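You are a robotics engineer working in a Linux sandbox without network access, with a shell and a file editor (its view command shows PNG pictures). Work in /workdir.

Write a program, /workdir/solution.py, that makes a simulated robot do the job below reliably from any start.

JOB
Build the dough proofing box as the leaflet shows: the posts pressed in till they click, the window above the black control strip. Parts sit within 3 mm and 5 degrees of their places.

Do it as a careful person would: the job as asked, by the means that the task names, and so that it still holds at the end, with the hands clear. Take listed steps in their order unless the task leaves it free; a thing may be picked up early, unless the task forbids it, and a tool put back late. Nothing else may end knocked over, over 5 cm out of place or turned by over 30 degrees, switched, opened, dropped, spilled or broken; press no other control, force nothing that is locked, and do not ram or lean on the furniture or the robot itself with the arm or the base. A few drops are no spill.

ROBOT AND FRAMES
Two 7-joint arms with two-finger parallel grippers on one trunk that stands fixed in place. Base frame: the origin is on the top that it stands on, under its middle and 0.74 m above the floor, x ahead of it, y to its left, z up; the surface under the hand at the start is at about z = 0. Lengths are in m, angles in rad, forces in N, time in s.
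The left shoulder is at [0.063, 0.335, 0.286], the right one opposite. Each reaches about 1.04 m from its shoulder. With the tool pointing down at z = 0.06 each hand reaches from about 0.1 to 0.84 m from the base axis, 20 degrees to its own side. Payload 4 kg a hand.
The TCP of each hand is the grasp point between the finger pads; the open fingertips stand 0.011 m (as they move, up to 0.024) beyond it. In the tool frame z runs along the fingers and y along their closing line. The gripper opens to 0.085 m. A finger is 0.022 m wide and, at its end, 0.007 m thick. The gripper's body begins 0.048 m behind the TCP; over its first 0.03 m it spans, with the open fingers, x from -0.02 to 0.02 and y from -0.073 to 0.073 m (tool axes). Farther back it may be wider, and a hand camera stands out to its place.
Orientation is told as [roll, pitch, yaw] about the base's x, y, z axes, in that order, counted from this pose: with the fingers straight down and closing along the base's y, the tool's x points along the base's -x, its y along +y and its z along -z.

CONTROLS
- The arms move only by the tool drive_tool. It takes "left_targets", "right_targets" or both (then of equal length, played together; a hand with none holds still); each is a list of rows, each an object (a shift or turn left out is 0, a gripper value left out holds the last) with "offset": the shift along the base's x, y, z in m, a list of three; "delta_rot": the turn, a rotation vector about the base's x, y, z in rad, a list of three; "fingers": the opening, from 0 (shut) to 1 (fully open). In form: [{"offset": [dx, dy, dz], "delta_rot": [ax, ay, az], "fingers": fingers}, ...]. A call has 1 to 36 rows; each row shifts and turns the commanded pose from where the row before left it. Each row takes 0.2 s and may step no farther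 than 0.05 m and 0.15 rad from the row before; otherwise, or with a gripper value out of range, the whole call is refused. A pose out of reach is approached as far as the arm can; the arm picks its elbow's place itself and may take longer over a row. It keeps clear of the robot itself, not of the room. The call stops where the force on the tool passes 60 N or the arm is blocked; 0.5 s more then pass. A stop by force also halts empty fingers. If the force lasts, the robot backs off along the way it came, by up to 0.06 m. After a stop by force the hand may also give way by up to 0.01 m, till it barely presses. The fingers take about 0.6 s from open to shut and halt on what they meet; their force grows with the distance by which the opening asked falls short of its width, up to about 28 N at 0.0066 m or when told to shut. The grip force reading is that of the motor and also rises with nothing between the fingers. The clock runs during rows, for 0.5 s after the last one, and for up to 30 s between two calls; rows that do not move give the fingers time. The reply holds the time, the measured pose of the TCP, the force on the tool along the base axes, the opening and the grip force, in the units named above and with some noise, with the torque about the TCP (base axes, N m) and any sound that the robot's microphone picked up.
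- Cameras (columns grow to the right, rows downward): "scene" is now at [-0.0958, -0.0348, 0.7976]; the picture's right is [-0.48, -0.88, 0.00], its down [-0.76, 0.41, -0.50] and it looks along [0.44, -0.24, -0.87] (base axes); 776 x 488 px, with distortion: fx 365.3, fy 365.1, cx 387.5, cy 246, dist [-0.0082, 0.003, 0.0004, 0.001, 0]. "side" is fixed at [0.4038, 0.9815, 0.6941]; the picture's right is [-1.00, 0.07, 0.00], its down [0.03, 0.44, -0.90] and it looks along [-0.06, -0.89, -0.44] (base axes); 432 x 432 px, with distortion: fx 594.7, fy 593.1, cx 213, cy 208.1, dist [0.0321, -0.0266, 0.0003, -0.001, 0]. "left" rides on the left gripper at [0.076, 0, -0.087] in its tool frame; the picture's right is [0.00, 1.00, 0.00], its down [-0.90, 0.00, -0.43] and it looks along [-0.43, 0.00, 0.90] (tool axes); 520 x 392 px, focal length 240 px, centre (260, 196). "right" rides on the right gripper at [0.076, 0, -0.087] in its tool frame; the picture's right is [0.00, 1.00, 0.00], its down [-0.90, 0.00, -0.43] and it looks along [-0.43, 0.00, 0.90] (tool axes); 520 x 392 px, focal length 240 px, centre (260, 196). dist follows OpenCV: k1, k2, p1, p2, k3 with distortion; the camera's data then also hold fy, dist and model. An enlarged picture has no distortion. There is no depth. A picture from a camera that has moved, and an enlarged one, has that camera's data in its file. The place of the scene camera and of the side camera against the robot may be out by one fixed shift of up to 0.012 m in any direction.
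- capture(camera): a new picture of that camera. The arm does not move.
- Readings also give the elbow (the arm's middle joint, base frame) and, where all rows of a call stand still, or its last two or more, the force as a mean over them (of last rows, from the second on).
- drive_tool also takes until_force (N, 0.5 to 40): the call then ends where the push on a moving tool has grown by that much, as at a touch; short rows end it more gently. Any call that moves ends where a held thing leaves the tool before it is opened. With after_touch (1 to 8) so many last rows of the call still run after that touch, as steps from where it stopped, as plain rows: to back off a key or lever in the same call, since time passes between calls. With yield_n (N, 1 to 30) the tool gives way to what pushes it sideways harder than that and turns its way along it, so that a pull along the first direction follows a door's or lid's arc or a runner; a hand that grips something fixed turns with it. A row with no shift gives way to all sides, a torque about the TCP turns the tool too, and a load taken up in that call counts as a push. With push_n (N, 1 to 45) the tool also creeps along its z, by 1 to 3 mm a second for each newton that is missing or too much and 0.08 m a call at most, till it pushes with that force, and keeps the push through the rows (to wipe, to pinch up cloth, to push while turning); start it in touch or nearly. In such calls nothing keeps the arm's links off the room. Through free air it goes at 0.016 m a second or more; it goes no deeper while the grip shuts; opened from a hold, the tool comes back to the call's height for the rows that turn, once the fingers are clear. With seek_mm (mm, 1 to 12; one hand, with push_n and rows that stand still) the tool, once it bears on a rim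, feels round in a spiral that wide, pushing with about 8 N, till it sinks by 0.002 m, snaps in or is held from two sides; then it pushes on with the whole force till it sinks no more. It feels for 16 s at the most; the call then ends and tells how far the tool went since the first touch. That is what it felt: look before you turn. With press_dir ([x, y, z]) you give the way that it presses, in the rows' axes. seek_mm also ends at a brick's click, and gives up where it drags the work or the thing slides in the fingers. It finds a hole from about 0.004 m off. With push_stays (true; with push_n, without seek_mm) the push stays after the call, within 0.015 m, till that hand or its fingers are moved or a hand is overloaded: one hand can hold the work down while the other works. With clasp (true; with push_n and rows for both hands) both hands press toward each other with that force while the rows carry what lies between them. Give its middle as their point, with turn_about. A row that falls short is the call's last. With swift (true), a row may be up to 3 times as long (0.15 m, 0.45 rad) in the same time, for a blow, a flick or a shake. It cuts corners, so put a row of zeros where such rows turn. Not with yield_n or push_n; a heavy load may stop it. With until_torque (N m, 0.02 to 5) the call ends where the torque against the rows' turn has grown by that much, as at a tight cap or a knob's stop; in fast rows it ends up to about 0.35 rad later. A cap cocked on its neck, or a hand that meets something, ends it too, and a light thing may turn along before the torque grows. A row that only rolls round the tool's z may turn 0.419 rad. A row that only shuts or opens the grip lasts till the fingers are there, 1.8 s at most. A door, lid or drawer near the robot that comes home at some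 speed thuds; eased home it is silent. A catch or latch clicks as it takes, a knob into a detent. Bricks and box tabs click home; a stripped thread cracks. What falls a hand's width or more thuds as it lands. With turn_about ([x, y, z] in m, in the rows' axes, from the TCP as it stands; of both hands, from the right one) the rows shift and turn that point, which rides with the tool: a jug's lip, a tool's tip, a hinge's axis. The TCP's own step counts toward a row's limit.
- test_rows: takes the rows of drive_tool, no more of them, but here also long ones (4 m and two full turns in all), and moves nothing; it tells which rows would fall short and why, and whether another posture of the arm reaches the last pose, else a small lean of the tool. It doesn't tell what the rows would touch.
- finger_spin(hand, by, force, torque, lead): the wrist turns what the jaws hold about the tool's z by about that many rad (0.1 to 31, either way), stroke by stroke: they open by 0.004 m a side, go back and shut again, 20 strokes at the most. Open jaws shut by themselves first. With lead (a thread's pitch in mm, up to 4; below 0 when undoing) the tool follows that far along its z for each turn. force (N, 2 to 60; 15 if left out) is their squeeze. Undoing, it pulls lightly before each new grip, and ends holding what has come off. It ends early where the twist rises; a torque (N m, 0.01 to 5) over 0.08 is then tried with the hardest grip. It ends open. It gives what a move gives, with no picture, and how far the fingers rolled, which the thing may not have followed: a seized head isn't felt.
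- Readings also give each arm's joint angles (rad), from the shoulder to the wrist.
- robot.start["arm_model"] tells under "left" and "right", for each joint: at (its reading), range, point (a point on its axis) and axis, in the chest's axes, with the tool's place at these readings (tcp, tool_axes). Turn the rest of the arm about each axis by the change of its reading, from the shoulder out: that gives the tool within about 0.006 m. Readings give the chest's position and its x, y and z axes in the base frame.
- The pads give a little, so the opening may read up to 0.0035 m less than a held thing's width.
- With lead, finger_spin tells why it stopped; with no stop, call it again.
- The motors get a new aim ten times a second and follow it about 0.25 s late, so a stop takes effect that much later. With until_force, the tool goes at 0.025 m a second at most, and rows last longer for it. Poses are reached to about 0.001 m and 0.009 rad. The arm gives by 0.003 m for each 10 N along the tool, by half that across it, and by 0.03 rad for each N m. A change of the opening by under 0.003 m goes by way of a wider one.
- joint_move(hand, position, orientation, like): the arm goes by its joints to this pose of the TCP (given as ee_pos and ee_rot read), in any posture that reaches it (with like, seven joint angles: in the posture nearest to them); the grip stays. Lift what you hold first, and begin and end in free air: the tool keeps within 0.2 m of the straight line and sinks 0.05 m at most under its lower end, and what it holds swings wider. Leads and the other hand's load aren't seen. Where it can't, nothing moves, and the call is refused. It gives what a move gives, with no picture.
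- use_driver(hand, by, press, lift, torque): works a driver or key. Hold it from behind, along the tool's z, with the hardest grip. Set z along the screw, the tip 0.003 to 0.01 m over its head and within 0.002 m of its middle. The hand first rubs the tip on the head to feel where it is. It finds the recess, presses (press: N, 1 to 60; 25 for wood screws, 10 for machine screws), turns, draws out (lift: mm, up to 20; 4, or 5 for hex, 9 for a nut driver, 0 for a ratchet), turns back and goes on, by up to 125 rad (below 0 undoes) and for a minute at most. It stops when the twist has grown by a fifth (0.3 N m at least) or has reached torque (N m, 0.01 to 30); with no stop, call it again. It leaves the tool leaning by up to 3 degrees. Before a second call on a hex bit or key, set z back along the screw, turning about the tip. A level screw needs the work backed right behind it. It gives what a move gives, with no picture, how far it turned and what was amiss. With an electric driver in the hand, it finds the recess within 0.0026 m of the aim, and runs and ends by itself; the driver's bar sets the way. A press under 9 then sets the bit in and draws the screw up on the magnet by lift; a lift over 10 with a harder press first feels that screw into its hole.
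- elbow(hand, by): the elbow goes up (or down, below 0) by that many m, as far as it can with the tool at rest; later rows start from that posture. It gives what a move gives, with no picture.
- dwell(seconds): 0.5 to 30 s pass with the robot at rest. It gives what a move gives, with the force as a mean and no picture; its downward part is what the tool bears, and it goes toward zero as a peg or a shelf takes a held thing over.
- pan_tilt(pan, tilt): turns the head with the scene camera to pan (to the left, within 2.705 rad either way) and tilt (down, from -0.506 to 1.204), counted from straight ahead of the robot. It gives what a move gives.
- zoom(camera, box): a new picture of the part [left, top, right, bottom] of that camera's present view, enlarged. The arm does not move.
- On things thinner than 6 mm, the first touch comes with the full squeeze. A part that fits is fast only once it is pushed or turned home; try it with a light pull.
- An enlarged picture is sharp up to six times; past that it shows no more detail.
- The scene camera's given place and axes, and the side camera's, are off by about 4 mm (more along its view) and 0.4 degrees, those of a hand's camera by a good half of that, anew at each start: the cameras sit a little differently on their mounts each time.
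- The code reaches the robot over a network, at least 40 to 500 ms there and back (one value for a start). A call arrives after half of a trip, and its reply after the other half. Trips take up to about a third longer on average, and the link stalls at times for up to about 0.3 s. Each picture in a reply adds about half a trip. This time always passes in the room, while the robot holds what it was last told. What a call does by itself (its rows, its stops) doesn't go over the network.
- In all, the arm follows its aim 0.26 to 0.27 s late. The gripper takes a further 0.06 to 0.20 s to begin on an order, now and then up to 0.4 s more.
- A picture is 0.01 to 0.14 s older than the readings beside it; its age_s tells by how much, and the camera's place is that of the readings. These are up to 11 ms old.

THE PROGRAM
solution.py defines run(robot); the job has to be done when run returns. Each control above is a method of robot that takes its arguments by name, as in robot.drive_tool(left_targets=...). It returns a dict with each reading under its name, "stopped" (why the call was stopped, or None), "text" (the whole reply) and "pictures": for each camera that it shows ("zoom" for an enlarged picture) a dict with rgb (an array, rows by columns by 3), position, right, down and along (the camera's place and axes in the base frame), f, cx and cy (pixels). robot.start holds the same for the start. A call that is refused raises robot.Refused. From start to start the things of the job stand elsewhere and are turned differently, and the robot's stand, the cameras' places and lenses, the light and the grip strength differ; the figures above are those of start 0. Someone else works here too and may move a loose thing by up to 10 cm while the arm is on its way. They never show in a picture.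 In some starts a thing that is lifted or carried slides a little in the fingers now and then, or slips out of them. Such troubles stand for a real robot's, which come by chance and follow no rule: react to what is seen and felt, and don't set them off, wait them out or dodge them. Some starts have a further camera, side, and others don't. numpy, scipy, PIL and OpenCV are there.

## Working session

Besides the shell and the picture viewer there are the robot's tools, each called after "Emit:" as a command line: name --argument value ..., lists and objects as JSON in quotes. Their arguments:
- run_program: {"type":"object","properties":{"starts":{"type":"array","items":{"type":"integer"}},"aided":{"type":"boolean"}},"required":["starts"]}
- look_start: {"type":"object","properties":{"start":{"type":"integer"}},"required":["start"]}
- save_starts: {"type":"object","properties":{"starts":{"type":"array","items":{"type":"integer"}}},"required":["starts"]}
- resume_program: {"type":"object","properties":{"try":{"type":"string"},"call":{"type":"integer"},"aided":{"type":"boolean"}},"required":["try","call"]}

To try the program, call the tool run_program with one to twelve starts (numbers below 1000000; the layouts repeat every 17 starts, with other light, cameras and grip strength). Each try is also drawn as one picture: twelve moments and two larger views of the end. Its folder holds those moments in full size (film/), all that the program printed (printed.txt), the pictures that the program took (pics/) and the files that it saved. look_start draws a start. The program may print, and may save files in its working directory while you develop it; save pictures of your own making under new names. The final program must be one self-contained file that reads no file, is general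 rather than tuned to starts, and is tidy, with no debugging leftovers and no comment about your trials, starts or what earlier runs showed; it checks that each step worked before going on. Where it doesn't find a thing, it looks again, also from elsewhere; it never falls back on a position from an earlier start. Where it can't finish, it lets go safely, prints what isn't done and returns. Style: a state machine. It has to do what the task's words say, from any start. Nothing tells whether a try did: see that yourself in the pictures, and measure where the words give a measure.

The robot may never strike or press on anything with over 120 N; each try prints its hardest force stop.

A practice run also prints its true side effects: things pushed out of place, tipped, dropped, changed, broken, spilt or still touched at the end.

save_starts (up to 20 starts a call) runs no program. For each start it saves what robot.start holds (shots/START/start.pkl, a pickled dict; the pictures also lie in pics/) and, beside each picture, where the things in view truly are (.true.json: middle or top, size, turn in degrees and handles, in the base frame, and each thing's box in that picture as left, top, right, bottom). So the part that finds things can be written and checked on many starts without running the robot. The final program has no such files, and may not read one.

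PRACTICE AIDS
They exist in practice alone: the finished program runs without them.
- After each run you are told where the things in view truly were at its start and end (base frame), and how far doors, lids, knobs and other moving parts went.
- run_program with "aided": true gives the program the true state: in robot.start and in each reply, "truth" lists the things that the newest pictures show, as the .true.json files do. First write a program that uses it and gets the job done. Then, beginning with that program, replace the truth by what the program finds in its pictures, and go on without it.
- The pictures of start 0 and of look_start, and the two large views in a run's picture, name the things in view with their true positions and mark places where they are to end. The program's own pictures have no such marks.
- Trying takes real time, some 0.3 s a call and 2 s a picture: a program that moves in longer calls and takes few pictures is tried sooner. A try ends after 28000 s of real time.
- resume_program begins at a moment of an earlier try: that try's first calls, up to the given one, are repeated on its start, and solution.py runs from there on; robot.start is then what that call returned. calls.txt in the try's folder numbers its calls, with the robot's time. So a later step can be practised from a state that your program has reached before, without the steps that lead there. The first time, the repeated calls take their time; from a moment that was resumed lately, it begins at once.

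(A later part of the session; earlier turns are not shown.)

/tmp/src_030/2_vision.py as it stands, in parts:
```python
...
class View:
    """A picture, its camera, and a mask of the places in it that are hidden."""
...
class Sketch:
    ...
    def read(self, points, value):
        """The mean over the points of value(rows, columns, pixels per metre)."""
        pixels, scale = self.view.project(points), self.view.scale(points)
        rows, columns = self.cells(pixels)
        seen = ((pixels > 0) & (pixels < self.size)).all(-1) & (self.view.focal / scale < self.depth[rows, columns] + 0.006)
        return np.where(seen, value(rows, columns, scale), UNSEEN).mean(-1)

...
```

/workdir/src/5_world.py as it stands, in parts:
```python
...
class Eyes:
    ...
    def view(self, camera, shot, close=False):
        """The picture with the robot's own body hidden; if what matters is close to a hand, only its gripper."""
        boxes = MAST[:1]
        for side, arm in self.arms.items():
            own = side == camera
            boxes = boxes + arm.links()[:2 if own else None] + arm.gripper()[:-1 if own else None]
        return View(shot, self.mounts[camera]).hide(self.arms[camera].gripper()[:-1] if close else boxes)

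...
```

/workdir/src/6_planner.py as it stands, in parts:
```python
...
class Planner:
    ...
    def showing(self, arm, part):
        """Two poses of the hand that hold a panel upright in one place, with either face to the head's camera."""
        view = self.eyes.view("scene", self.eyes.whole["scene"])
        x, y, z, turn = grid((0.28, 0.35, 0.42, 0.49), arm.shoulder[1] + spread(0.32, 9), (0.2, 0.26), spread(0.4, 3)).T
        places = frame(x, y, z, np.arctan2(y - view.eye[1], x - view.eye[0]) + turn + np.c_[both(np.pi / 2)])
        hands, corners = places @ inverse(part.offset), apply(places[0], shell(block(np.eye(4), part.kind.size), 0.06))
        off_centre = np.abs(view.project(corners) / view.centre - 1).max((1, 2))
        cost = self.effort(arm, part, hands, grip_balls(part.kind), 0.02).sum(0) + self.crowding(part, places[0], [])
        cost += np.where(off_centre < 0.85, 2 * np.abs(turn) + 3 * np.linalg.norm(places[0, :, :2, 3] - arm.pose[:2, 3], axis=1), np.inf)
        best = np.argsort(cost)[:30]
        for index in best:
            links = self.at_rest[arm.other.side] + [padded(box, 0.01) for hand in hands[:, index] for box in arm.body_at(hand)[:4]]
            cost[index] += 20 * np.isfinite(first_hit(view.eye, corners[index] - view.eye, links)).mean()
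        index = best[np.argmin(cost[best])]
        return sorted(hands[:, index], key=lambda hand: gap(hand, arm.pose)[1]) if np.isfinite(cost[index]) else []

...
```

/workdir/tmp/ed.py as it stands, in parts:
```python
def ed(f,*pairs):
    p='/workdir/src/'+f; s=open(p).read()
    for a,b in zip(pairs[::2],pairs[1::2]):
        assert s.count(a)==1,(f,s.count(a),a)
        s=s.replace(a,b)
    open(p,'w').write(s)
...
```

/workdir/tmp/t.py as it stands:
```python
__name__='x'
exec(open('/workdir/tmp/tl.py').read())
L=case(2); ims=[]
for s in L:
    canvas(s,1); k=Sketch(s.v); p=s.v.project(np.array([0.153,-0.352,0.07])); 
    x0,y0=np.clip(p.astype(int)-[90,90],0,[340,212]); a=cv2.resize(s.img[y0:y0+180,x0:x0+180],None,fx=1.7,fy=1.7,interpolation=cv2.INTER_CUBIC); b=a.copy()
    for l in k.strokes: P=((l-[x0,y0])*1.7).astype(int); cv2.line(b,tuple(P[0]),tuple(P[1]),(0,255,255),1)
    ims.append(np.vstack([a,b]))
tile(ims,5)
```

```bash
cd /workdir; cat src/5_world.py
```

```text
# ---------------------------------------------------------------- what is where

FOUND = 0.55
STANDS = {"post stand": POST_STAND_SIZE, "panel stand": PANEL_STAND_SIZE}


class Eyes:
    """The cameras, with the corrections found for their mounts."""

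    def __init__(self, link, arms):
        self.link, self.arms = link, arms
        self.whole = dict(link.readings["pictures"])
        self.mounts = {camera: np.zeros(6) for camera in ("scene", *arms)}
        self.taken_from = {side: arm.pose for side, arm in arms.items()}
        self.calibrated = set()

    def view(self, camera, shot, close=False):
        """The picture with the robot's own body hidden; if what matters is close to a hand, only its gripper."""
        boxes = MAST[:1]
        for side, arm in self.arms.items():
            own = side == camera
            boxes = boxes + arm.links()[:2 if own else None] + arm.gripper()[:-1 if own else None]
        return View(shot, self.mounts[camera]).hide(self.arms[camera].gripper()[:-1] if close else boxes)

    def look(self, camera, boxes=(), close=False):
        """A new picture, enlarged on the boxes if any are given."""
        if boxes:
            aim = View(self.whole[camera], self.mounts[camera])
            points = np.concatenate([shell(box, 1) for box in boxes])
            if camera in self.arms:
                points = apply(self.taken_from[camera] @ inverse(self.arms[camera].pose), points)
            size = np.array(aim.hidden.shape[::-1])
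            pixels = np.clip(aim.project(points), 0, size)
            half = size / 2 * max((np.ptp(pixels, axis=0) / size).max(), 1 / 6)
            if half[0] < 0.45 * size[0]:
                middle = np.clip((pixels.min(0) + pixels.max(0)) / 2, half, size - half)
                box = np.round([*(middle - half), *(middle + half)]).astype(int).tolist()
                return self.view(camera, self.link.call("zoom", camera=camera, box=box)["pictures"]["zoom"], close)
        shot = self.link.call("capture", camera=camera)["pictures"][camera]
        if camera == "scene":
            self.whole[camera] = shot
        return self.view(camera, shot, close)

    def glances(self):
        """The head's view as it stands, then turned to either side."""
        yield self.view("scene", self.whole["scene"])
        pan, tilt = self.link.readings["head pan, tilt"]
        for turn in (-0.3, 0.3, 0):
            self.link.call("pan_tilt", pan=pan + turn, tilt=tilt)
            yield self.look("scene")


class World:
    """Where the table, the base, the stands and the parts are, and how to find them in a view."""

    def __init__(self, arms):
        self.arms = arms
        self.parts = parts_in_order()
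        self.where = {}
        self.leaflets = []

    def pose(self, part):
        return (self.arms[part.holder].pose if part.holder in self.arms else self.where[part.holder]) @ part.offset

    def on(self, holder):
        return [part for part in self.parts if part.holder == holder]

    def boxes(self, thing, pad=0.0):
        """The boxes of a thing that has been found and of the parts on it."""
        size = {"base": BASE_SIZE, **STANDS}.get(thing)
        return ([block(self.where[thing], size, pad)] if size else []) + self.part_boxes(self.on(thing), pad)

    def part_boxes(self, parts, pad=0.0):
        return [block(self.pose(part), part.kind.size, pad) for part in parts
                if part.holder in self.where or part.holder in self.arms]

    def solids(self, skip=None):
        """The things on the table but for one part, closely boxed."""
        sizes = [("base", (*BASE_SIZE[:2], BASE_TOP)), ("post stand", POST_STAND_SIZE),
                 ("panel stand", (*PANEL_STAND_SIZE[:2], SLOT_FLOOR)), ("panel stand", RIBS_SIZE)]
        return [block(self.where[thing], size) for thing, size in sizes] + [
            box for part in self.parts if part is not skip and part.holder in self.where
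            for box in solid(part.kind, self.pose(part))]

    def room(self):
        """The walls, the leaflets and the robot's mast."""
        table = self.where["table"]
        walls = [Box(table @ frame(0.5, 1), np.array([0.5, 3, 3])), Box(table @ frame(0, -0.5), np.array([3, 0.5, 3]))]
        return walls + MAST + self.leaflet_boxes()

    def leaflet_boxes(self):
        return [Box(leaflet_board(pose) @ frame(0, LEAFLET_LENGTH / 2, -0.08),
                    np.array([LEAFLET_WIDTH / 2, LEAFLET_LENGTH / 2, 0.08])) for pose in self.leaflets]

    def unknown(self):
        """The box in which anything may stand: beyond the stands, or all over the table till they are found."""
        known = all(stand in self.where for stand in STANDS)
        edge_y = max(self.where[stand][1, 3] for stand in STANDS) + 0.15 if known else -2
        return Box(frame(0, edge_y + 2), np.array([2, 2, 0.18 if known else 0.28]))

    def loose(self):
        """All that lies on the table, roughly boxed. Once its posts stand, the base counts as a closed box."""
        closed = [block(self.where["base"], (*BASE_SIZE[:2], POST_TOP))] if self.posts_stand() else []
        return [box for thing in self.where for box in self.boxes(thing)] + closed + [self.unknown()]

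    def posts_stand(self):
        return all(part.holder == "base" for part in self.parts if part.kind is POST)

    def on_table(self, points):
        """Whether the points lie well within the table's front edge."""
        return apply(inverse(self.where["table"]), points)[..., 0] > 0.02 - TABLE_DEPTH

    def table_places(self, step, yaws):
        places = grid(np.arange(0.02 - TABLE_DEPTH, -0.02, step), np.arange(0.03, 1.6, step), 0, yaws)
        places[:, :3] = apply(self.where["table"], places[:, :3])
        return places

    def find_room(self, view):
        """Finds the table's corner between the two walls, and the leaflets that stand on it."""
        corners = grid(np.arange(0.55, 0.9, 0.02), np.arange(-1.5, -0.35, 0.02), 0, spread(0.12, 7))
        self.where["table"], score = search(view, table_cues, corners, 0.02, 0.04)
        places = self.table_places(0.012, spread(0.4, 9) - np.pi / 2)
        places = places[places[:, 0] > self.where["table"][0, 3] - 0.4]
        self.leaflets = []
        for _ in range(2):
            pose, leaflet_score = search(view, leaflet_cues, places, 0.012, 0.1)
            if leaflet_score > 0.45:
                self.leaflets.append(pose)
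                places = places[np.linalg.norm(places[:, :2] - pose[:2, 3], axis=1) > LEAFLET_WIDTH]
        return score > 0.2

    def looks(self, thing):
        """A thing's cues, the steps in place and in turn to search it by, and its edge model."""
        parts = self.on(thing)
        if thing == "base":
            posts = [part for part in parts if part.kind is POST]
            return (corner_cues if self.posts_stand() else base_cues, 0.008, 0.1,
                    joined(base_edges, *[moved(lambda eye: post_edges(eye, BASE_TOP - SOCKET_FLOOR), post.offset) for post in posts]))
        if thing == "post stand":
            return post_stand_cues([part.offset[0, 3] for part in parts]), 0.008, 0.1, top_edges(POST_STAND_SIZE, LIGHT)
        if thing == "panel stand":
            white = [(part.offset[1, 3], part.kind.size[0]) for part in parts if part.name != "window"]
            return panel_stand_cues(white), 0.008, 0.1, top_edges((*PANEL_STAND_SIZE[:2], SLOT_FLOOR), LIGHT)
        kind = parts[0].kind
        return *{PAN: (pan_cues, 0.007, 0.2), RACK: (rack_cues, 0.007, 0.1), LID: (lid_cues, 0.01, 0.12)}[kind], kind.edges

    def find(self, thing, view, reach=None):
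        """Searches the view for a thing: within reach of where it was, or all over the table."""
        cues, step, turn, _ = self.looks(thing)
        last = self.where.get(thing)
        if reach:
            offsets = np.arange(-reach, reach + step, step)
            yaws = np.arange(-1, 1, turn / np.pi * 2) * np.pi / 2 if reach > 0.05 else spread(3 * turn, 7)
            places = station(last)[:4] + grid(offsets, offsets, 0, yaws)
        else:
            heading = -np.pi / 2 if last is None else station(last)[3]
            places = self.table_places(step, heading + np.arange(-np.pi / 2, np.pi / 2, turn))
        others = [box for other in self.where if other not in (thing, "table") for box in self.boxes(other)]
        held = self.part_boxes([part for part in self.parts if part.holder in self.arms], 0.003)
        pose, score = search(view.without(held + ([] if reach or last is None and thing in STANDS else others)), cues, places, step, turn)
        if score > FOUND:
            self.where[thing] = pose
            if thing == "base":
                self.face_strip(view)
        return score > FOUND

    def face_strip(self, view):
        """Turns the base's frame round if the view shows the black strip on the other side."""
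        places = station(self.where["base"])[:4] + grid(0, 0, 0, (0, np.pi))
        scores = match(view, strip_cues(0), {LIGHT: view.layer(LIGHT, 0)}, places, 0)
        if scores[1] > max(scores[0], 0.3) and not self.on("base"):
            self.where["base"] = frame(*places[1])
        return scores.max() > 0.3

    def screens(self, thing):
        """The boxes that may screen a thing's own edges."""
        ribs = [block(self.where[thing] @ frame(y=slot), RIB_SIZE) for slot in PANEL_SLOTS if thing == "panel stand"]
        return ribs + [box for part in self.parts if part.name != thing
                for box in self.part_boxes([part], -0.002 if part.kind is POST and part.holder == thing == "base" else 0.002)]

    def measure(self, thing, view, doubt=0.01):
        """Fits a thing's edges in the view, starting from where it is thought to be, give or take the doubt."""
        last = self.where[thing]
        result = fit([view], self.looks(thing)[3], lambda v, _: last @ frame(*v),
                     (doubt, doubt, 0.001 if view.calibrated else 0.005, 6 * doubt),
                     (0.008, 0.005, 0.003, 0.002)[view.calibrated:], self.screens(thing))
        return result._replace(pose=result.pose @ frame(z=-result.values[2]))

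    def track(self, thing, view):
        """Brings a thing's pose up to date from a close view, wherever in it the thing is now."""
        last = self.where[thing]
        fits = [self.measure(thing, view)]
        for reach in (0.025, 0.15):
            if self.find(thing, view, reach):
                fits.append(self.measure(thing, view))
                self.where[thing] = last
            sound = [result for result in fits
                     if result.support > 0.7 and result.weakest > 0.3 and result.count >= (80 if thing == "base" else 15)]
            if any(result.support > 0.8 for result in sound):
                break
        if sound:
            self.where[thing] = max(sound, key=lambda result: result.support * result.count).pose
        return bool(sound)

    def track_held(self, part, view):
        """Brings up to date how a part sits in the fingers. Tells whether the view shows it there at all."""
        hand, last = self.arms[part.holder].pose, self.pose(part)
        spin = 0.05 if part.kind is LID else 0.005

        def fits(starts, prior, reaches):
            return [fit([view], part.kind.edges, lambda v, _: start @ frame(*v) @ part.offset, prior, reaches) for start in starts]

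        prior = (0.003, 0.0003, 0.003, spin, 0.04, 0.005) if part.astray else (0.001, 0.0003, 0.002, spin, 0.005, 0.005)
        slid = max(fits(frame(z=-np.arange(-0.004, 0.03, 0.004)) @ hand, prior, (0.003, 0.0015, 0.0008)),
                   key=lambda result: result.support + 0.1 * result.weakest - 6 * gap(result.pose, last)[0])
        if slid.support > 0.68 and slid.weakest > 0.25:
            part.offset = inverse(hand) @ slid.pose
            return True
        if not part.kind.slender:
            askew = max(fits(hand @ np.concatenate([frame(spread(0.06, 13)), frame(pitch=spread(1, 21))]),
                             (0.005, 0.001, 0.005, 2 * spin, 0.1, 0.02), (0.008, 0.004, 0.0015, 0.0008)),
                        key=lambda result: result.count * result.support * result.weakest)
            if askew.support > max(0.7, slid.support) + 0.05 and askew.weakest > 0.5 and askew.count > slid.count:
                part.offset, part.grip = inverse(hand) @ askew.pose, inverse(askew.pose) @ hand
                return True
        return slid.weakest > 0.2

    def slip_of(self, part, view):
        """How far a held panel that faces the camera is from where it is thought to be: along, up and turned."""
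        kind = part.kind
        middle, foot = self.pose(part) @ kind.centre, inverse(kind.centre)
        slips = grid(spread(0.032, 17), 0, spread(0.032, 17) - 0.008, 0, spread(0.3, 17))
        merit = likeness([Sketch(view, self.solids(part), kind.shape)], kind.shape, middle @ frame(*slips.T) @ foot, 0.003)
        best = max((fit([view], kind.edges, lambda v, _: middle @ frame(*slip) @ frame(*v) @ foot,
                        (0.004, 0.01, 0.004, 0.01, 0.04, 0.01), (0.005, 0.003, 0.0015))
                    for slip in distinct(slips, merit, slips * [1, 1, 1, 1, 0.08], 0.007, 6)), key=lambda result: result.count)
        sound = best.support > 0.6 and best.weakest > 0.4 and best.count > 60
        return station(inverse(middle) @ best.pose @ kind.centre)[::2] if sound else None

    def fit_loose(self, part, views, pose, reaches):
        """Fits a part's edges in the views, free in all six ways, starting from this pose."""
        kind = part.kind
        return fit(views, loose_post_edges if kind is POST else kind.edges,
                   lambda v, _: pose @ kind.centre @ frame(*v) @ inverse(kind.centre),
                   (0.005, 0.005, 0.005, 0.1, 0.1, 0.1), reaches, self.solids(part))

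    def plausible(self, part, poses):
        """Which of the poses a part may have come to rest in: over the table, not on a leaflet or where another one is."""
        kind = part.kind
        centres = (poses @ kind.centre)[:, :3, 3]
        good = apply(poses, shell(block(np.eye(4), kind.size), 1))[..., 2].min(1) > (-0.03 if kind is LID else -0.006)
        good &= kind.slender | (tilt(poses) < 1.3)
        for pictured in self.leaflet_boxes():
            good &= distance(pictured, centres) > 0.025
        for other in self.parts:
            if other is not part and (other.kind is kind or {kind, other.kind} == {*PANELS}):
                good &= distance(block(self.pose(other), other.kind.size), centres) > 0.008
        return good

    def spot(self, part, views):
        """Searches the views for a part in any pose. Gives the likeliest poses, best first."""
        kind, last = part.kind, self.pose(part)
        sketches = [Sketch(view, self.solids(part), kind.shape) for view in views]
        poses = hunches(sketches, kind.shape)
        poses = poses[self.plausible(part, poses)]
        poses = distinct(poses, likeness(sketches, kind.shape, poses, 0.004), (poses @ kind.centre)[:, :3, 3], 0.008, 8)
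        sunk = [raised(last, height - last[2, 3]) for height in (SLOT_FLOOR, part.seats[0][2, 3])]
        fits = [self.fit_loose(part, views, pose, (0.006, 0.003, 0.0015)) for pose in (*poses, *sunk)]
        poses, support = (np.array([getattr(result, name) for result in fits]) for name in ("pose", "support"))
        beds = [TABLE_TOP, *self.solids(part), *self.room(), *[arm.links()[0] for arm in self.arms.values()]]
        room = room_left(beds, beads(solid(kind, np.eye(4)), 0.012), poses)
        resting = (room < 0.008) & (room > -0.002 - min(kind.entry - part.seats[0][2, 3], 0.018))
        merit = likeness(sketches, kind.shape, poses, 0.002) * support * resting * self.plausible(part, poses)
        good = merit > max(0.08, 0.6 * merit.max())
        return distinct(poses[good], merit[good], (poses[good] @ kind.centre)[:, :3, 3], 0.02, 3)

    def confirm(self, part, views, pose):
        """Fits a part in enlarged views, and notes its pose if they bear it out."""
        kind = part.kind
        if kind is POST:
            pose = self.fit_loose(part, views, pose, (0.004, 0.002)).pose
            pose = max((pose, pose @ kind.upended), key=lambda pose: groove_contrast(views, pose))
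        result = self.fit_loose(part, views, pose, (0.004, 0.002, 0.001))
        good = result.support > 0.55 and result.count > 100
        if good:
            self.set_loose(part, result.pose)
        return good

    def set_loose(self, part, pose):
        """Notes that a part lies by itself in this pose."""
        flat = part.kind.laid_flat(pose)
        shift, turn = gap(pose @ part.kind.centre, flat @ part.kind.centre)
        level = shift < 0.0025 and turn < 0.05
        self.where[part.name] = flat if level else pose
        part.holder, part.offset, part.astray = part.name, np.eye(4), part.kind.slender or not level

    def free_seats(self, part):
        """The poses in the base's frame in which the part may end."""
        taken = [other.offset for other in self.on("base") if other.kind is part.kind and other is not part]
        return np.array([seat @ frame(yaw=turn) for seat in part.seats for turn in part.kind.turns
                         if all(gap(seat, other)[0] > 0.02 for other in taken)])

    def seat_under(self, part):
        """The free seat on which a loose part sits, or None."""
        poses = inverse(self.where["base"]) @ self.pose(part) @ part.kind.flips
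        poses[:, 2, 3] = np.maximum(poses[:, 2, 3], part.seats[0][2, 3])
        seats = [seat for seat in self.free_seats(part) for pose in poses if np.less(gap(seat, pose), (0.003, 0.07)).all()]
        return seats[0] if seats else None
```

```bash
cd /workdir; cat src/2_vision.py; cat /tmp/t.py; cat tmp/st.py tmp/inj2.py
```

```text
# ---------------------------------------------------------------- pictures

# Colour weights. On log colours they give contrasts that shade and exposure leave alone.
COOL = (-1, 0, 1)
WARM = (1, 0, -1)
GREEN = (-1, 1, 0)
YELLOW = (0, 1, -1)
LIGHT = (0, 1, 0)
BLUE = (0, 0, 1)

# One feature of a thing: its inner points exceed its outer points by `contrast` in `tint`.
# Where several points are stacked in one's place, the lowest value among them counts.
Cue = namedtuple("Cue", "tint contrast inner outer")
# Points on a thing's edges, with the direction along each edge, its outward side, the radius
# of its rounding and the tint in which the inside exceeds the outside (zero: any change).
Edges = namedtuple("Edges", "point along outward radius tint")


class View:
    """A picture, its camera, and a mask of the places in it that are hidden."""

    def __init__(self, shot, mount):
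        self.rgb = np.asarray(shot["rgb"], np.float32)
        self.focal = float(shot["f"])
        self.centre = np.array([shot["cx"], shot["cy"]], float)
        if shot.get("dist") is not None:
            ideal = np.array([[self.focal, 0, shot["cx"]], [0, self.focal, shot["cy"]], [0, 0, 1]])
            lens = ideal.copy()
            lens[1, 1] = shot["fy"]
            self.rgb = cv2.undistort(self.rgb, lens, np.array(shot["dist"], float), None, ideal)
        axes = np.array([shot["right"], shot["down"], shot["along"]], float).T
        self.nominal = rigid(shot["position"], Rotation.from_matrix(axes).as_rotvec())
        self.hidden = np.zeros(self.rgb.shape[:2], np.uint8)
        self.calibrated = bool(mount.any())
        self.remount(mount)

    def remount(self, mount):
        """Corrects the camera's pose by a shift and a turn in its own axes."""
        pose = self.nominal @ rigid(mount[:3], mount[3:])
        self.eye, self.to_camera = pose[:3, 3], inverse(pose)

    def project(self, points):
        local = apply(self.to_camera, points)
        return local[..., :2] / np.maximum(local[..., 2:], 1e-3) * self.focal + self.centre

    def rays(self, pixels):
        """The directions from the eye through the pixels, each one metre deep."""
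        local = np.concatenate([(pixels - self.centre) / self.focal, np.ones((*pixels.shape[:-1], 1))], -1)
        return local @ self.to_camera[:3, :3]

    def scale(self, points):
        """Pixels per metre at the points."""
        return self.focal / np.maximum(apply(self.to_camera, points)[..., 2], 1e-3)

    def hide(self, boxes):
        for box in boxes:
            points = np.maximum(shell(box, 0.02), (-np.inf, -np.inf, 0))
            points = points[apply(self.to_camera, points)[:, 2] > 0.005]
            if len(points) > 2:
                pixels = np.clip(self.project(points), -30000, 30000).astype(np.int32)
                cv2.fillConvexPoly(self.hidden, cv2.convexHull(pixels), 1)
        return self

    def without(self, boxes):
        """A copy in which the boxes are hidden too."""
        other = View.__new__(View)
        other.__dict__.update(self.__dict__, hidden=self.hidden.copy())
        return other.hide(boxes)

    def layer(self, tint, blur):
        """The log-colour picture in one tint, not a number where hidden."""
        image = np.log(self.rgb + 8) @ np.array(tint, np.float32)
        image = cv2.GaussianBlur(image, (0, 0), max(blur, 0.5))
        image[self.hidden > 0] = np.nan
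        return image


def sample(image, pixels):
    """The image at the pixels, not a number outside it."""
    flat = (pixels.reshape(-1, 2) - 0.5).astype(np.float32)
    rows = np.concatenate([flat, np.zeros((-len(flat) % 1024, 2), np.float32)]).reshape(-1, 1024, 2)
    values = cv2.remap(image, np.clip(rows, -9, 9999), None, cv2.INTER_LINEAR, borderValue=(np.nan,) * 3)
    return values.reshape(-1, *image.shape[2:])[:len(flat)].reshape(pixels.shape[:-1] + image.shape[2:])


def match(view, cues, layers, places, unseen, stride=1):
    """How well the cues fit, from below 0 to 1, at each place (x, y, z, yaw)."""
    turn, shift = view.to_camera[:3, :3].astype(np.float32), view.to_camera[:3, 3].astype(np.float32)
    places = places.astype(np.float32)
    origin = (places[:, :3] @ turn.T + shift)[:, None]
    cos, sin = np.cos(places[:, 3:]), np.sin(places[:, 3:])
    axes = np.stack([cos * turn[:, 0] + sin * turn[:, 1], cos * turn[:, 1] - sin * turn[:, 0],
                     np.broadcast_to(turn[:, 2], (len(places), 3))], 1)

    def look_up(image, points):
        points = points[::stride].astype(np.float32)
        local = origin + points.reshape(-1, 3) @ axes
        pixels = local[..., :2] * (view.focal / np.maximum(local[..., 2:], 1e-3)) + view.centre.astype(np.float32)
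        return sample(image, pixels).reshape(len(places), len(points), -1).min(-1)

    scores = []
    for cue in cues:
        image = layers[cue.tint]
        step = (look_up(image, cue.inner) - look_up(image, cue.outer)) / cue.contrast
        scores.append(np.where(np.isnan(step), unseen, np.clip(step, -0.5, 1)).mean(1))
    return (np.mean(scores, 0) + np.min(scores, 0)) / 2


def search(view, model, places, step, turn, unseen=0.3, rounds=2):
    """The best pose and its score, among the places (x, y, z, yaw) and close around the best of them.

    model(margin) gives the cues with their points that far from the thing's edges.
    step and turn tell how far the places lie apart.
    """
    scale = np.median(view.scale(places[::1 + len(places) // 500, :3]))
    for remaining in range(rounds, -1, -1):
        cues = model(max(step, 1.5 / scale))
        layers = {tint: view.layer(tint, 0.35 * step * scale) for tint in {cue.tint for cue in cues}}
        if len(places) > 5000:
            rough = np.concatenate([match(view, cues, layers, part, unseen, stride=5)
                                    for part in np.array_split(places, 1 + len(places) // 20000)])
            places = places[np.argsort(-rough)[:4000]]
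        scores = match(view, cues, layers, places, unseen)
        if not remaining:
            break
        step, turn = step / 2, turn / 2
        nearby = grid(spread(2 * step, 5), spread(2 * step, 5), 0, spread(2 * turn, 5))
        places = (places[np.argsort(-scores)[:16], None] + nearby).reshape(-1, 4)
    return frame(*places[np.argmax(scores)]), float(scores.max())


def stacked(points, shifts):
    return points[:, None] + np.array(shifts, float)


def outline(half_x, half_y, heights, margin, count=7):
    """Pairs of points just inside and just outside a block that spans these heights."""
    def ring(offset):
        return stacked(np.concatenate([grid(spread(0.8 * half_x, count), both(half_y + offset), 0),
                                       grid(both(half_x + offset), spread(0.75 * half_y, count - 2), 0)]),
                       grid(0, 0, heights))
    return ring(-margin), ring(margin)


def edge(start, end, outward, tint=(0, 0, 0), radius=0.0, spacing=0.005):
    start, end = np.array(start, float), np.array(end, float)
    count = max(2, int(np.linalg.norm(end - start) / spacing))
    points = start + np.outer((np.arange(count) + 0.5) / count, end - start)
    return Edges(points, *[np.tile(np.array(value, float), (count, 1))
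                           for value in (unit(end - start), outward, [radius], tint)])


def silhouette(low, high, eye, tint, trim=0.002, radius=0.0, spacing=0.005, keep=lambda outward: True):
    """The edges that outline the box from low to high, as the eye sees it."""
    bounds = np.array([low, high], float)
    facing = np.array([eye < bounds[0], eye > bounds[1]])
    edges = []
    for axis, first, second in itertools.product(range(3), (0, 1), (0, 1)):
        across = [(axis + 1) % 3, (axis + 2) % 3]
        outward = np.zeros(3)
        outward[across] = 2 * first - 1, 2 * second - 1
        if facing[first, across[0]] != facing[second, across[1]] and keep(outward):
            ends = bounds + np.outer([trim, -trim], np.eye(3)[axis])
            ends[:, across] = bounds[[first, second], across] - radius * outward[across]
            if ends[1, axis] > ends[0, axis]:
                edges.append(edge(*ends, outward, tint, radius, spacing))
    return edges


def moved(model, offset):
    """The edge model of a part that lies at this offset."""
    turn = offset[:3, :3].T
    return lambda eye: [line._replace(point=apply(offset, line.point), along=line.along @ turn, outward=line.outward @ turn)
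                        for line in model(apply(inverse(offset), eye))]


def joined(*models):
    return lambda eye: [line for model in models for line in model(eye)]


def trace(view, model, pose, reach, screens):
    """Finds a thing's edges within reach of where its pose puts them.

    Gives the edge points in the thing's frame, the pixels found for them, the edges' normals
    in the picture, and the thing's axis that each edge point runs along: of those found, and of all in view.
    """
    eye = apply(inverse(pose), view.eye)
    edges = Edges(*map(np.concatenate, zip(*model(eye))))
    side = unit(np.cross(edges.along, edges.point - eye))
    side *= np.sign((side * edges.outward).sum(1, keepdims=True))
    local = edges.point + edges.radius * side
    points = apply(pose, local)
    pixels = view.project(points)
    along = unit(view.project(apply(pose, local + 1e-4 * edges.along)) - pixels)
    normal = along[:, ::-1] * [1, -1]
    normal *= np.sign((normal * (view.project(apply(pose, local + 1e-4 * side)) - pixels)).sum(1, keepdims=True))

    span = np.clip(reach * view.scale(points), 2, 40)[:, None]
    offsets = np.arange(-np.ceil(span.max()) - 2, np.ceil(span.max()) + 2.1, 0.5)
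    probes = (pixels[:, None, None] + offsets[:, None] * normal[:, None, None]
              + spread(2.5, 5)[:, None, None] * along[:, None, None])
    profile = sample(np.where(view.hidden[..., None] > 0, np.float32(np.nan), view.rgb), probes).mean(1)
    change, offsets = profile[:, :-4] - profile[:, 4:], offsets[2:-2]
    level = (profile[:, :-4] + profile[:, 4:]).mean(-1) / 2 + 40
    strength = np.where(edges.tint.any(1, keepdims=True), (change * edges.tint[:, None]).sum(-1),
                        np.linalg.norm(change, axis=-1) / 1.7)
    visible = ~np.isnan(strength[:, np.abs(offsets) <= 2]).any(1) & (first_hit(view.eye, points - view.eye, screens) > 1)
    strength, level = np.nan_to_num(strength), np.nan_to_num(level, nan=1)
    peaks = (strength >= np.roll(strength, 1, 1)) & (strength >= np.roll(strength, -1, 1)) & (np.abs(offsets) <= span)
    merit = np.where(peaks, np.minimum(strength / level, 0.4), 0) * (1 - 0.6 * (offsets / span) ** 2)
    best = merit.argmax(1)
    rows = np.arange(len(best))
    weight = np.maximum(strength - 0.5 * strength[rows, best, None], 0) * (np.abs(offsets - offsets[best, None]) <= 2)
    found = pixels + normal * ((weight @ offsets) / np.maximum(weight.sum(1), 1e-6))[:, None]
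    good = visible & (merit[rows, best] > 0.035)
    ways = np.abs(edges.along).argmax(1)
    return local[good], found[good], normal[good], ways[good], ways[visible]


Fit = namedtuple("Fit", "pose values support weakest count seen")
POINTS_ALIKE = 6    # neighbouring edge points share their errors, so about this many count as one


def fit(views, model, pose_of, prior, reaches, screens=()):
    """Adjusts the values that pose_of(values, view) turns into a pose till the model's edges lie on the pictures'.

    prior tells how far each value is expected to be from zero. Of the edge points that
    were seen, count were met; support is their share, weakest the least share along any one axis.
    """
    prior = np.array(prior, float)
    values = np.zeros(len(prior))
    for reach in reaches:
        traces = [trace(view, model, pose_of(values, view), reach, screens) for view in views]
        scales = [view.scale(apply(pose_of(values, view), local)) for view, (local, *_) in zip(views, traces)]

        def misses(trial):
            return np.concatenate([((view.project(apply(pose_of(trial, view), local)) - found) * normal).sum(1) / scale
                                   for view, (local, found, normal, *_), scale in zip(views, traces, scales)])

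        def cost(trial):
            error = misses(trial) / (reach / 4)
            return np.concatenate([np.sign(error) * np.sqrt(np.log1p(error ** 2) / POINTS_ALIKE), trial / prior])

        values = least_squares(cost, values, x_scale=prior, max_nfev=20).x
    traced, visible = (np.concatenate(ways) for ways in list(zip(*traces))[3:])
    met, seen = (np.bincount(ways, minlength=3) for ways in (traced[np.abs(misses(values)) < reaches[-1] / 2], visible))
    return Fit(pose_of(values, views[0]), values, met.sum() / max(1, seen.sum()), np.min((met + 1) / (seen + 1)), met.sum(), seen.sum())


# What a thing in any pose is found by: its straight edges, and points inside its outline
# that exceed the table by `contrast` in `tint`.
Shape = namedtuple("Shape", "wires inside tint contrast")
SLANTS = 12
UNSEEN = 0.3    # what a point that can't be seen counts for


def slant(lines):
    along = lines[..., 1, :] - lines[..., 0, :]
    return np.arctan2(along[..., 1], along[..., 0]) * SLANTS / np.pi


def dotted(lines, count):
    """Evenly spaced points on each line."""
    shares = (np.arange(count)[:, None] + 0.5) / count
    return lines[..., :1, :] * (1 - shares) + lines[..., 1:, :] * shares


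class Sketch:
    """The straight strokes in a view that aren't edges of the known boxes, and its colour."""

    def __init__(self, view, known, shape):
        self.view, self.size = view, np.array(view.hidden.shape[::-1])
        detector = cv2.createLineSegmentDetector(cv2.LSD_REFINE_STD, 0.8, 0.6, 1.0)
        strokes = [np.zeros((0, 2, 2))]
        for tint, gain in ((LIGHT, 70), (COOL, 120), (GREEN, 120)):
            image = np.log(view.rgb + 8) @ np.array(tint, np.float32)
            lines = detector.detect(np.uint8(np.clip(128 + gain * (image - (image.max() + image.min()) / 2), 0, 255)))[0]
            strokes += [] if lines is None else [lines.reshape(-1, 2, 2) + 0.5]
        strokes = np.concatenate(strokes)
        wires = np.concatenate([wire_frame(box) for box in known])
        wires = wires[(apply(view.to_camera, wires)[..., 2] > 0.03).all(1)]
        apart = self.distances(view.project(wires))[(self.bins(strokes), *self.cells(dotted(strokes, 5)))]
        strokes = strokes[(apart.mean(1) > 2.5) & (sample(np.float32(view.hidden), strokes.mean(1)) == 0)]
        self.strokes = strokes[lengths(strokes) > 18]
        self.apart = self.distances(strokes[lengths(strokes) > 7])
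        pixels = grid(np.arange(self.size[1]), np.arange(self.size[0]))[:, ::-1] + 0.5
        self.depth = np.where(view.hidden, 0, first_hit(view.eye, view.rays(pixels), known).reshape(view.hidden.shape))
        colour = view.layer(shape.tint, 1)
        self.colour = np.clip(3 * (colour - np.nanpercentile(colour, 20)) / shape.contrast - 2, 0, 1)

    def distances(self, lines):
        """For each slant, how far each pixel is from a line of that slant."""
        canvas = np.ones((SLANTS, *self.view.hidden.shape), np.uint8)
        for line, angle in zip(np.int32(lines), slant(lines)):
            for index in (np.floor(angle), np.ceil(angle)):
                cv2.line(canvas[int(index) % SLANTS], *line, 0)
        return np.minimum([cv2.distanceTransform(layer, cv2.DIST_L2, 3) for layer in canvas], 999)

    @staticmethod
    def bins(lines):
        return np.int32(np.round(slant(lines)))[..., None] % SLANTS

    def cells(self, pixels):
        return np.moveaxis(np.int32(np.clip(pixels, 0, self.size - 1)), -1, 0)[::-1]

    def read(self, points, value):
        """The mean over the points of value(rows, columns, pixels per metre)."""
        pixels, scale = self.view.project(points), self.view.scale(points)
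        rows, columns = self.cells(pixels)
        seen = ((pixels > 0) & (pixels < self.size)).all(-1) & (self.view.focal / scale < self.depth[rows, columns] + 0.006)
        return np.where(seen, value(rows, columns, scale), UNSEEN).mean(-1)

    def on_strokes(self, wires, slack, count):
        """From 0 to 1, how well strokes follow that many points on each wire, within the slack."""
        bins = self.bins(self.view.project(wires))
        return self.read(dotted(wires, count), lambda rows, columns, scale:
                         np.maximum(1 - (self.apart[bins, rows, columns] / (1.5 + slack * scale)) ** 2, 0))

    def in_colour(self, points):
        return self.read(points, lambda rows, columns, _: self.colour[rows, columns])


def space_lines(sketches, most=60):
    """The edges over the table that the sketches agree on best."""
    lines = []
    for first, second in itertools.combinations(sketches, 2):
        rays, others = first.view.rays(first.strokes), second.view.rays(second.strokes)
        normals = unit(np.cross(others[:, 0], others[:, 1]))
        slope = np.einsum("sek,tk->ste", rays, normals)
        depth = (normals @ (second.view.eye - first.view.eye))[:, None] / np.where(np.abs(slope) < 0.05, np.inf, slope)
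        ends = first.view.eye + rays[:, None] * depth[..., None]
        stroke, other = np.nonzero(((ends[..., 2] > -0.005) & (ends[..., 2] < 0.24) & (depth > 0.05)).all(-1))
        ends, target = ends[stroke, other], second.strokes[other]
        along = target[:, 1] - target[:, 0]
        share = np.einsum("sek,sk->se", second.view.project(ends) - target[:, :1], along) / lengths(target)[:, None] ** 2
        lines.append(ends[np.ptp(np.clip(share, 0, 1), axis=1) > 0.4 * np.maximum(np.ptp(share, axis=1), 1)])
    lines = np.concatenate(lines)
    lines = lines[(lengths(lines) > 0.03) & (lengths(lines) < 0.24)]
    merit = np.mean([sketch.on_strokes(lines, 0, 8) for sketch in sketches], 0) + np.minimum(lengths(lines), 0.1)
    return distinct(lines, merit, lines.mean(1), 0.008, most)


def hunches(sketches, shape):
    """The poses that lay one of a shape's wires on an edge in space."""
    lines = space_lines(sketches)
    spins = frame(yaw=np.arange(-np.pi, np.pi, np.pi / 36))
    poses = [np.zeros((0, 4, 4))]
    for wire in shape.wires[(shape.wires.sum(1)[:, :2] >= 0).all(1)]:
        for line in np.concatenate([lines, lines[:, ::-1]]):
            spare = lengths(wire) - lengths(line)
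            if spare > -0.01:
                slides = frame(z=spread(max(spare, 0) / 2, 1 + int(np.clip(spare / 0.008, 0, 2))))
                poses.append((rod(*line, 0).pose @ slides[:, None] @ spins @ inverse(rod(*wire, 0).pose)).reshape(-1, 4, 4))
    return np.concatenate(poses)


def likeness(sketches, shape, poses, slack):
    """From 0 to 1, how well the sketches show the shape in each pose."""
    wires = apply(poses, shape.wires.reshape(-1, 3)).reshape(len(poses), *shape.wires.shape)
    weight = np.sqrt(lengths(shape.wires))
    outline = np.mean([sketch.on_strokes(wires, slack, 4) for sketch in sketches], 0) @ weight / weight.sum()
    return outline * (1 + np.mean([sketch.in_colour(apply(poses, shape.inside)) for sketch in sketches], 0)) / 2
exec(open('/workdir/tmp/st.py').read())
import collections
R=[]
for f in sorted(glob.glob('/workdir/runs/032*/s*_carry.pk'))[::4]:
    b,_=undump(open(f,'rb').read(),None)
    if b.part.kind not in PANELS or b.part.grip[2,3]<0.09: continue
    t=time.time(); h=b.planner.showing(b.arm,b.part); R.append('%s%s %s'%(f.split('start')[1][:2],b.arm.side[0],'%.2f %.2f %.2f'%tuple(h[0][:3,3]) if h else 'NONE'))
print(' | '.join(R),time.time()-t)
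"""load a dumped state offline"""
import sys,glob,os
os.chdir('/tmp')
exec(''.join(open(f).read() for f in sorted(glob.glob('/workdir/src/[1-9]_*.py'))+['/workdir/src/debug.py']))
print=builtins.print
def state(f):
    f=sorted(glob.glob('/workdir/runs/'+f.replace(':','*/s')+'*.pk'))[0]
    b,s=undump(open(f,'rb').read(),None); return b

DROPS = None
@hook(Link, "call")
def _(old, self, control, **a):
    global DROPS, RNG
    if DROPS is None:
        RNG = np.random.default_rng(int(np.asarray(self.robot.start["pictures"]["scene"]["rgb"]).sum()) % 99991 if self.robot.start.get("pictures") else 1)
        DROPS = list(globals().get("WHAT", ["back panel", "side panel 1", "side panel 2", "window"]))
    b = D.b
    if control == "drive_tool" and D.state == "carry" and b.part.name in DROPS and b.arm.side + "_targets" in a:
        key = b.arm.side + "_targets"; rows = a[key]
        if len(rows) > 6:
            DROPS.remove(b.part.name); k = int(RNG.integers(3, min(len(rows) - 2, 22)))
            print("INJECT", b.part.name, k, "of", len(rows))
            rows = [dict(r) for r in rows[:k + 4]]; rows[k]["fingers"] = min(1.0, b.part.kind.width / 0.085 + 0.35)
            old(self, control, **{key: rows + [{}]})
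            r = old(self, control, **{key: [{"fingers": 0.0}]}); r["stopped"] = "injected"
            return r
    return old(self, control, **a)
```

```bash
cd /workdir; cat tmp/ed.py; python3 - <<'E'
exec(open('tmp/ed.py').read())
ed('src/6_planner.py','view = self.eyes.view("scene", self.eyes.whole["scene"])','view = View(self.eyes.whole["scene"], self.eyes.mounts["scene"])')
E
grep -n 'view = View' src/6_planner.py; python3 /tmp/t.py
```

```text
def ed(f,*pairs):
    p='/workdir/src/'+f; s=open(p).read()
    for a,b in zip(pairs[::2],pairs[1::2]):
        assert s.count(a)==1,(f,s.count(a),a)
        s=s.replace(a,b)
    open(p,'w').write(s)
def fn(f,name,new,cls=None):
    """replace a whole def (or add after, if new starts with +)"""
    import re
    p='/workdir/src/'+f; L=open(p).read().split('\n'); k=0
    if cls: k=[i for i,l in enumerate(L) if l.startswith('class '+cls)][0]
    i=[i for i,l in enumerate(L) if i>=k and re.match(r'\s*def '+name+r'\(',l)][0]
    ind=len(L[i])-len(L[i].lstrip()); j=i+1
    while j<len(L) and (not L[j].strip() or len(L[j])-len(L[j].lstrip())>ind): j+=1
    while not L[j-1].strip(): j-=1
    if new.startswith('+'): L[j:j]=['']*(1 if ind else 2)+new[1:].strip('\n').split('\n')
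    elif not new: del L[i:j+(1 if ind else 2)]
    else: L[i:j]=new.strip('\n').split('\n')
    open(p,'w').write('\n'.join(L))Traceback (most recent call last):
  File "<stdin>", line 2, in <module>
  File "<string>", line 2, in ed
FileNotFoundError: [Errno 2] No such file or directory: '/workdir/src/src/6_planner.py'
Traceback (most recent call last):
  File "/tmp/t.py", line 7, in <module>
    t=time.time(); h=b.planner.showing(b.arm,b.part); R.append('%s%s %s'%(f.split('start')[1][:2],b.arm.side[0],'%.2f %.2f %.2f'%tuple(h[0][:3,3]) if h else 'NONE'))
                     ~~~~~~~~~~~~~~~~~^^^^^^^^^^^^^^
  File "<string>", line 1750, in showing
  File "<string>", line 2470, in new
  File "<string>", line 2488, in _
AttributeError: 'NoneType' object has no attribute 'start'
```

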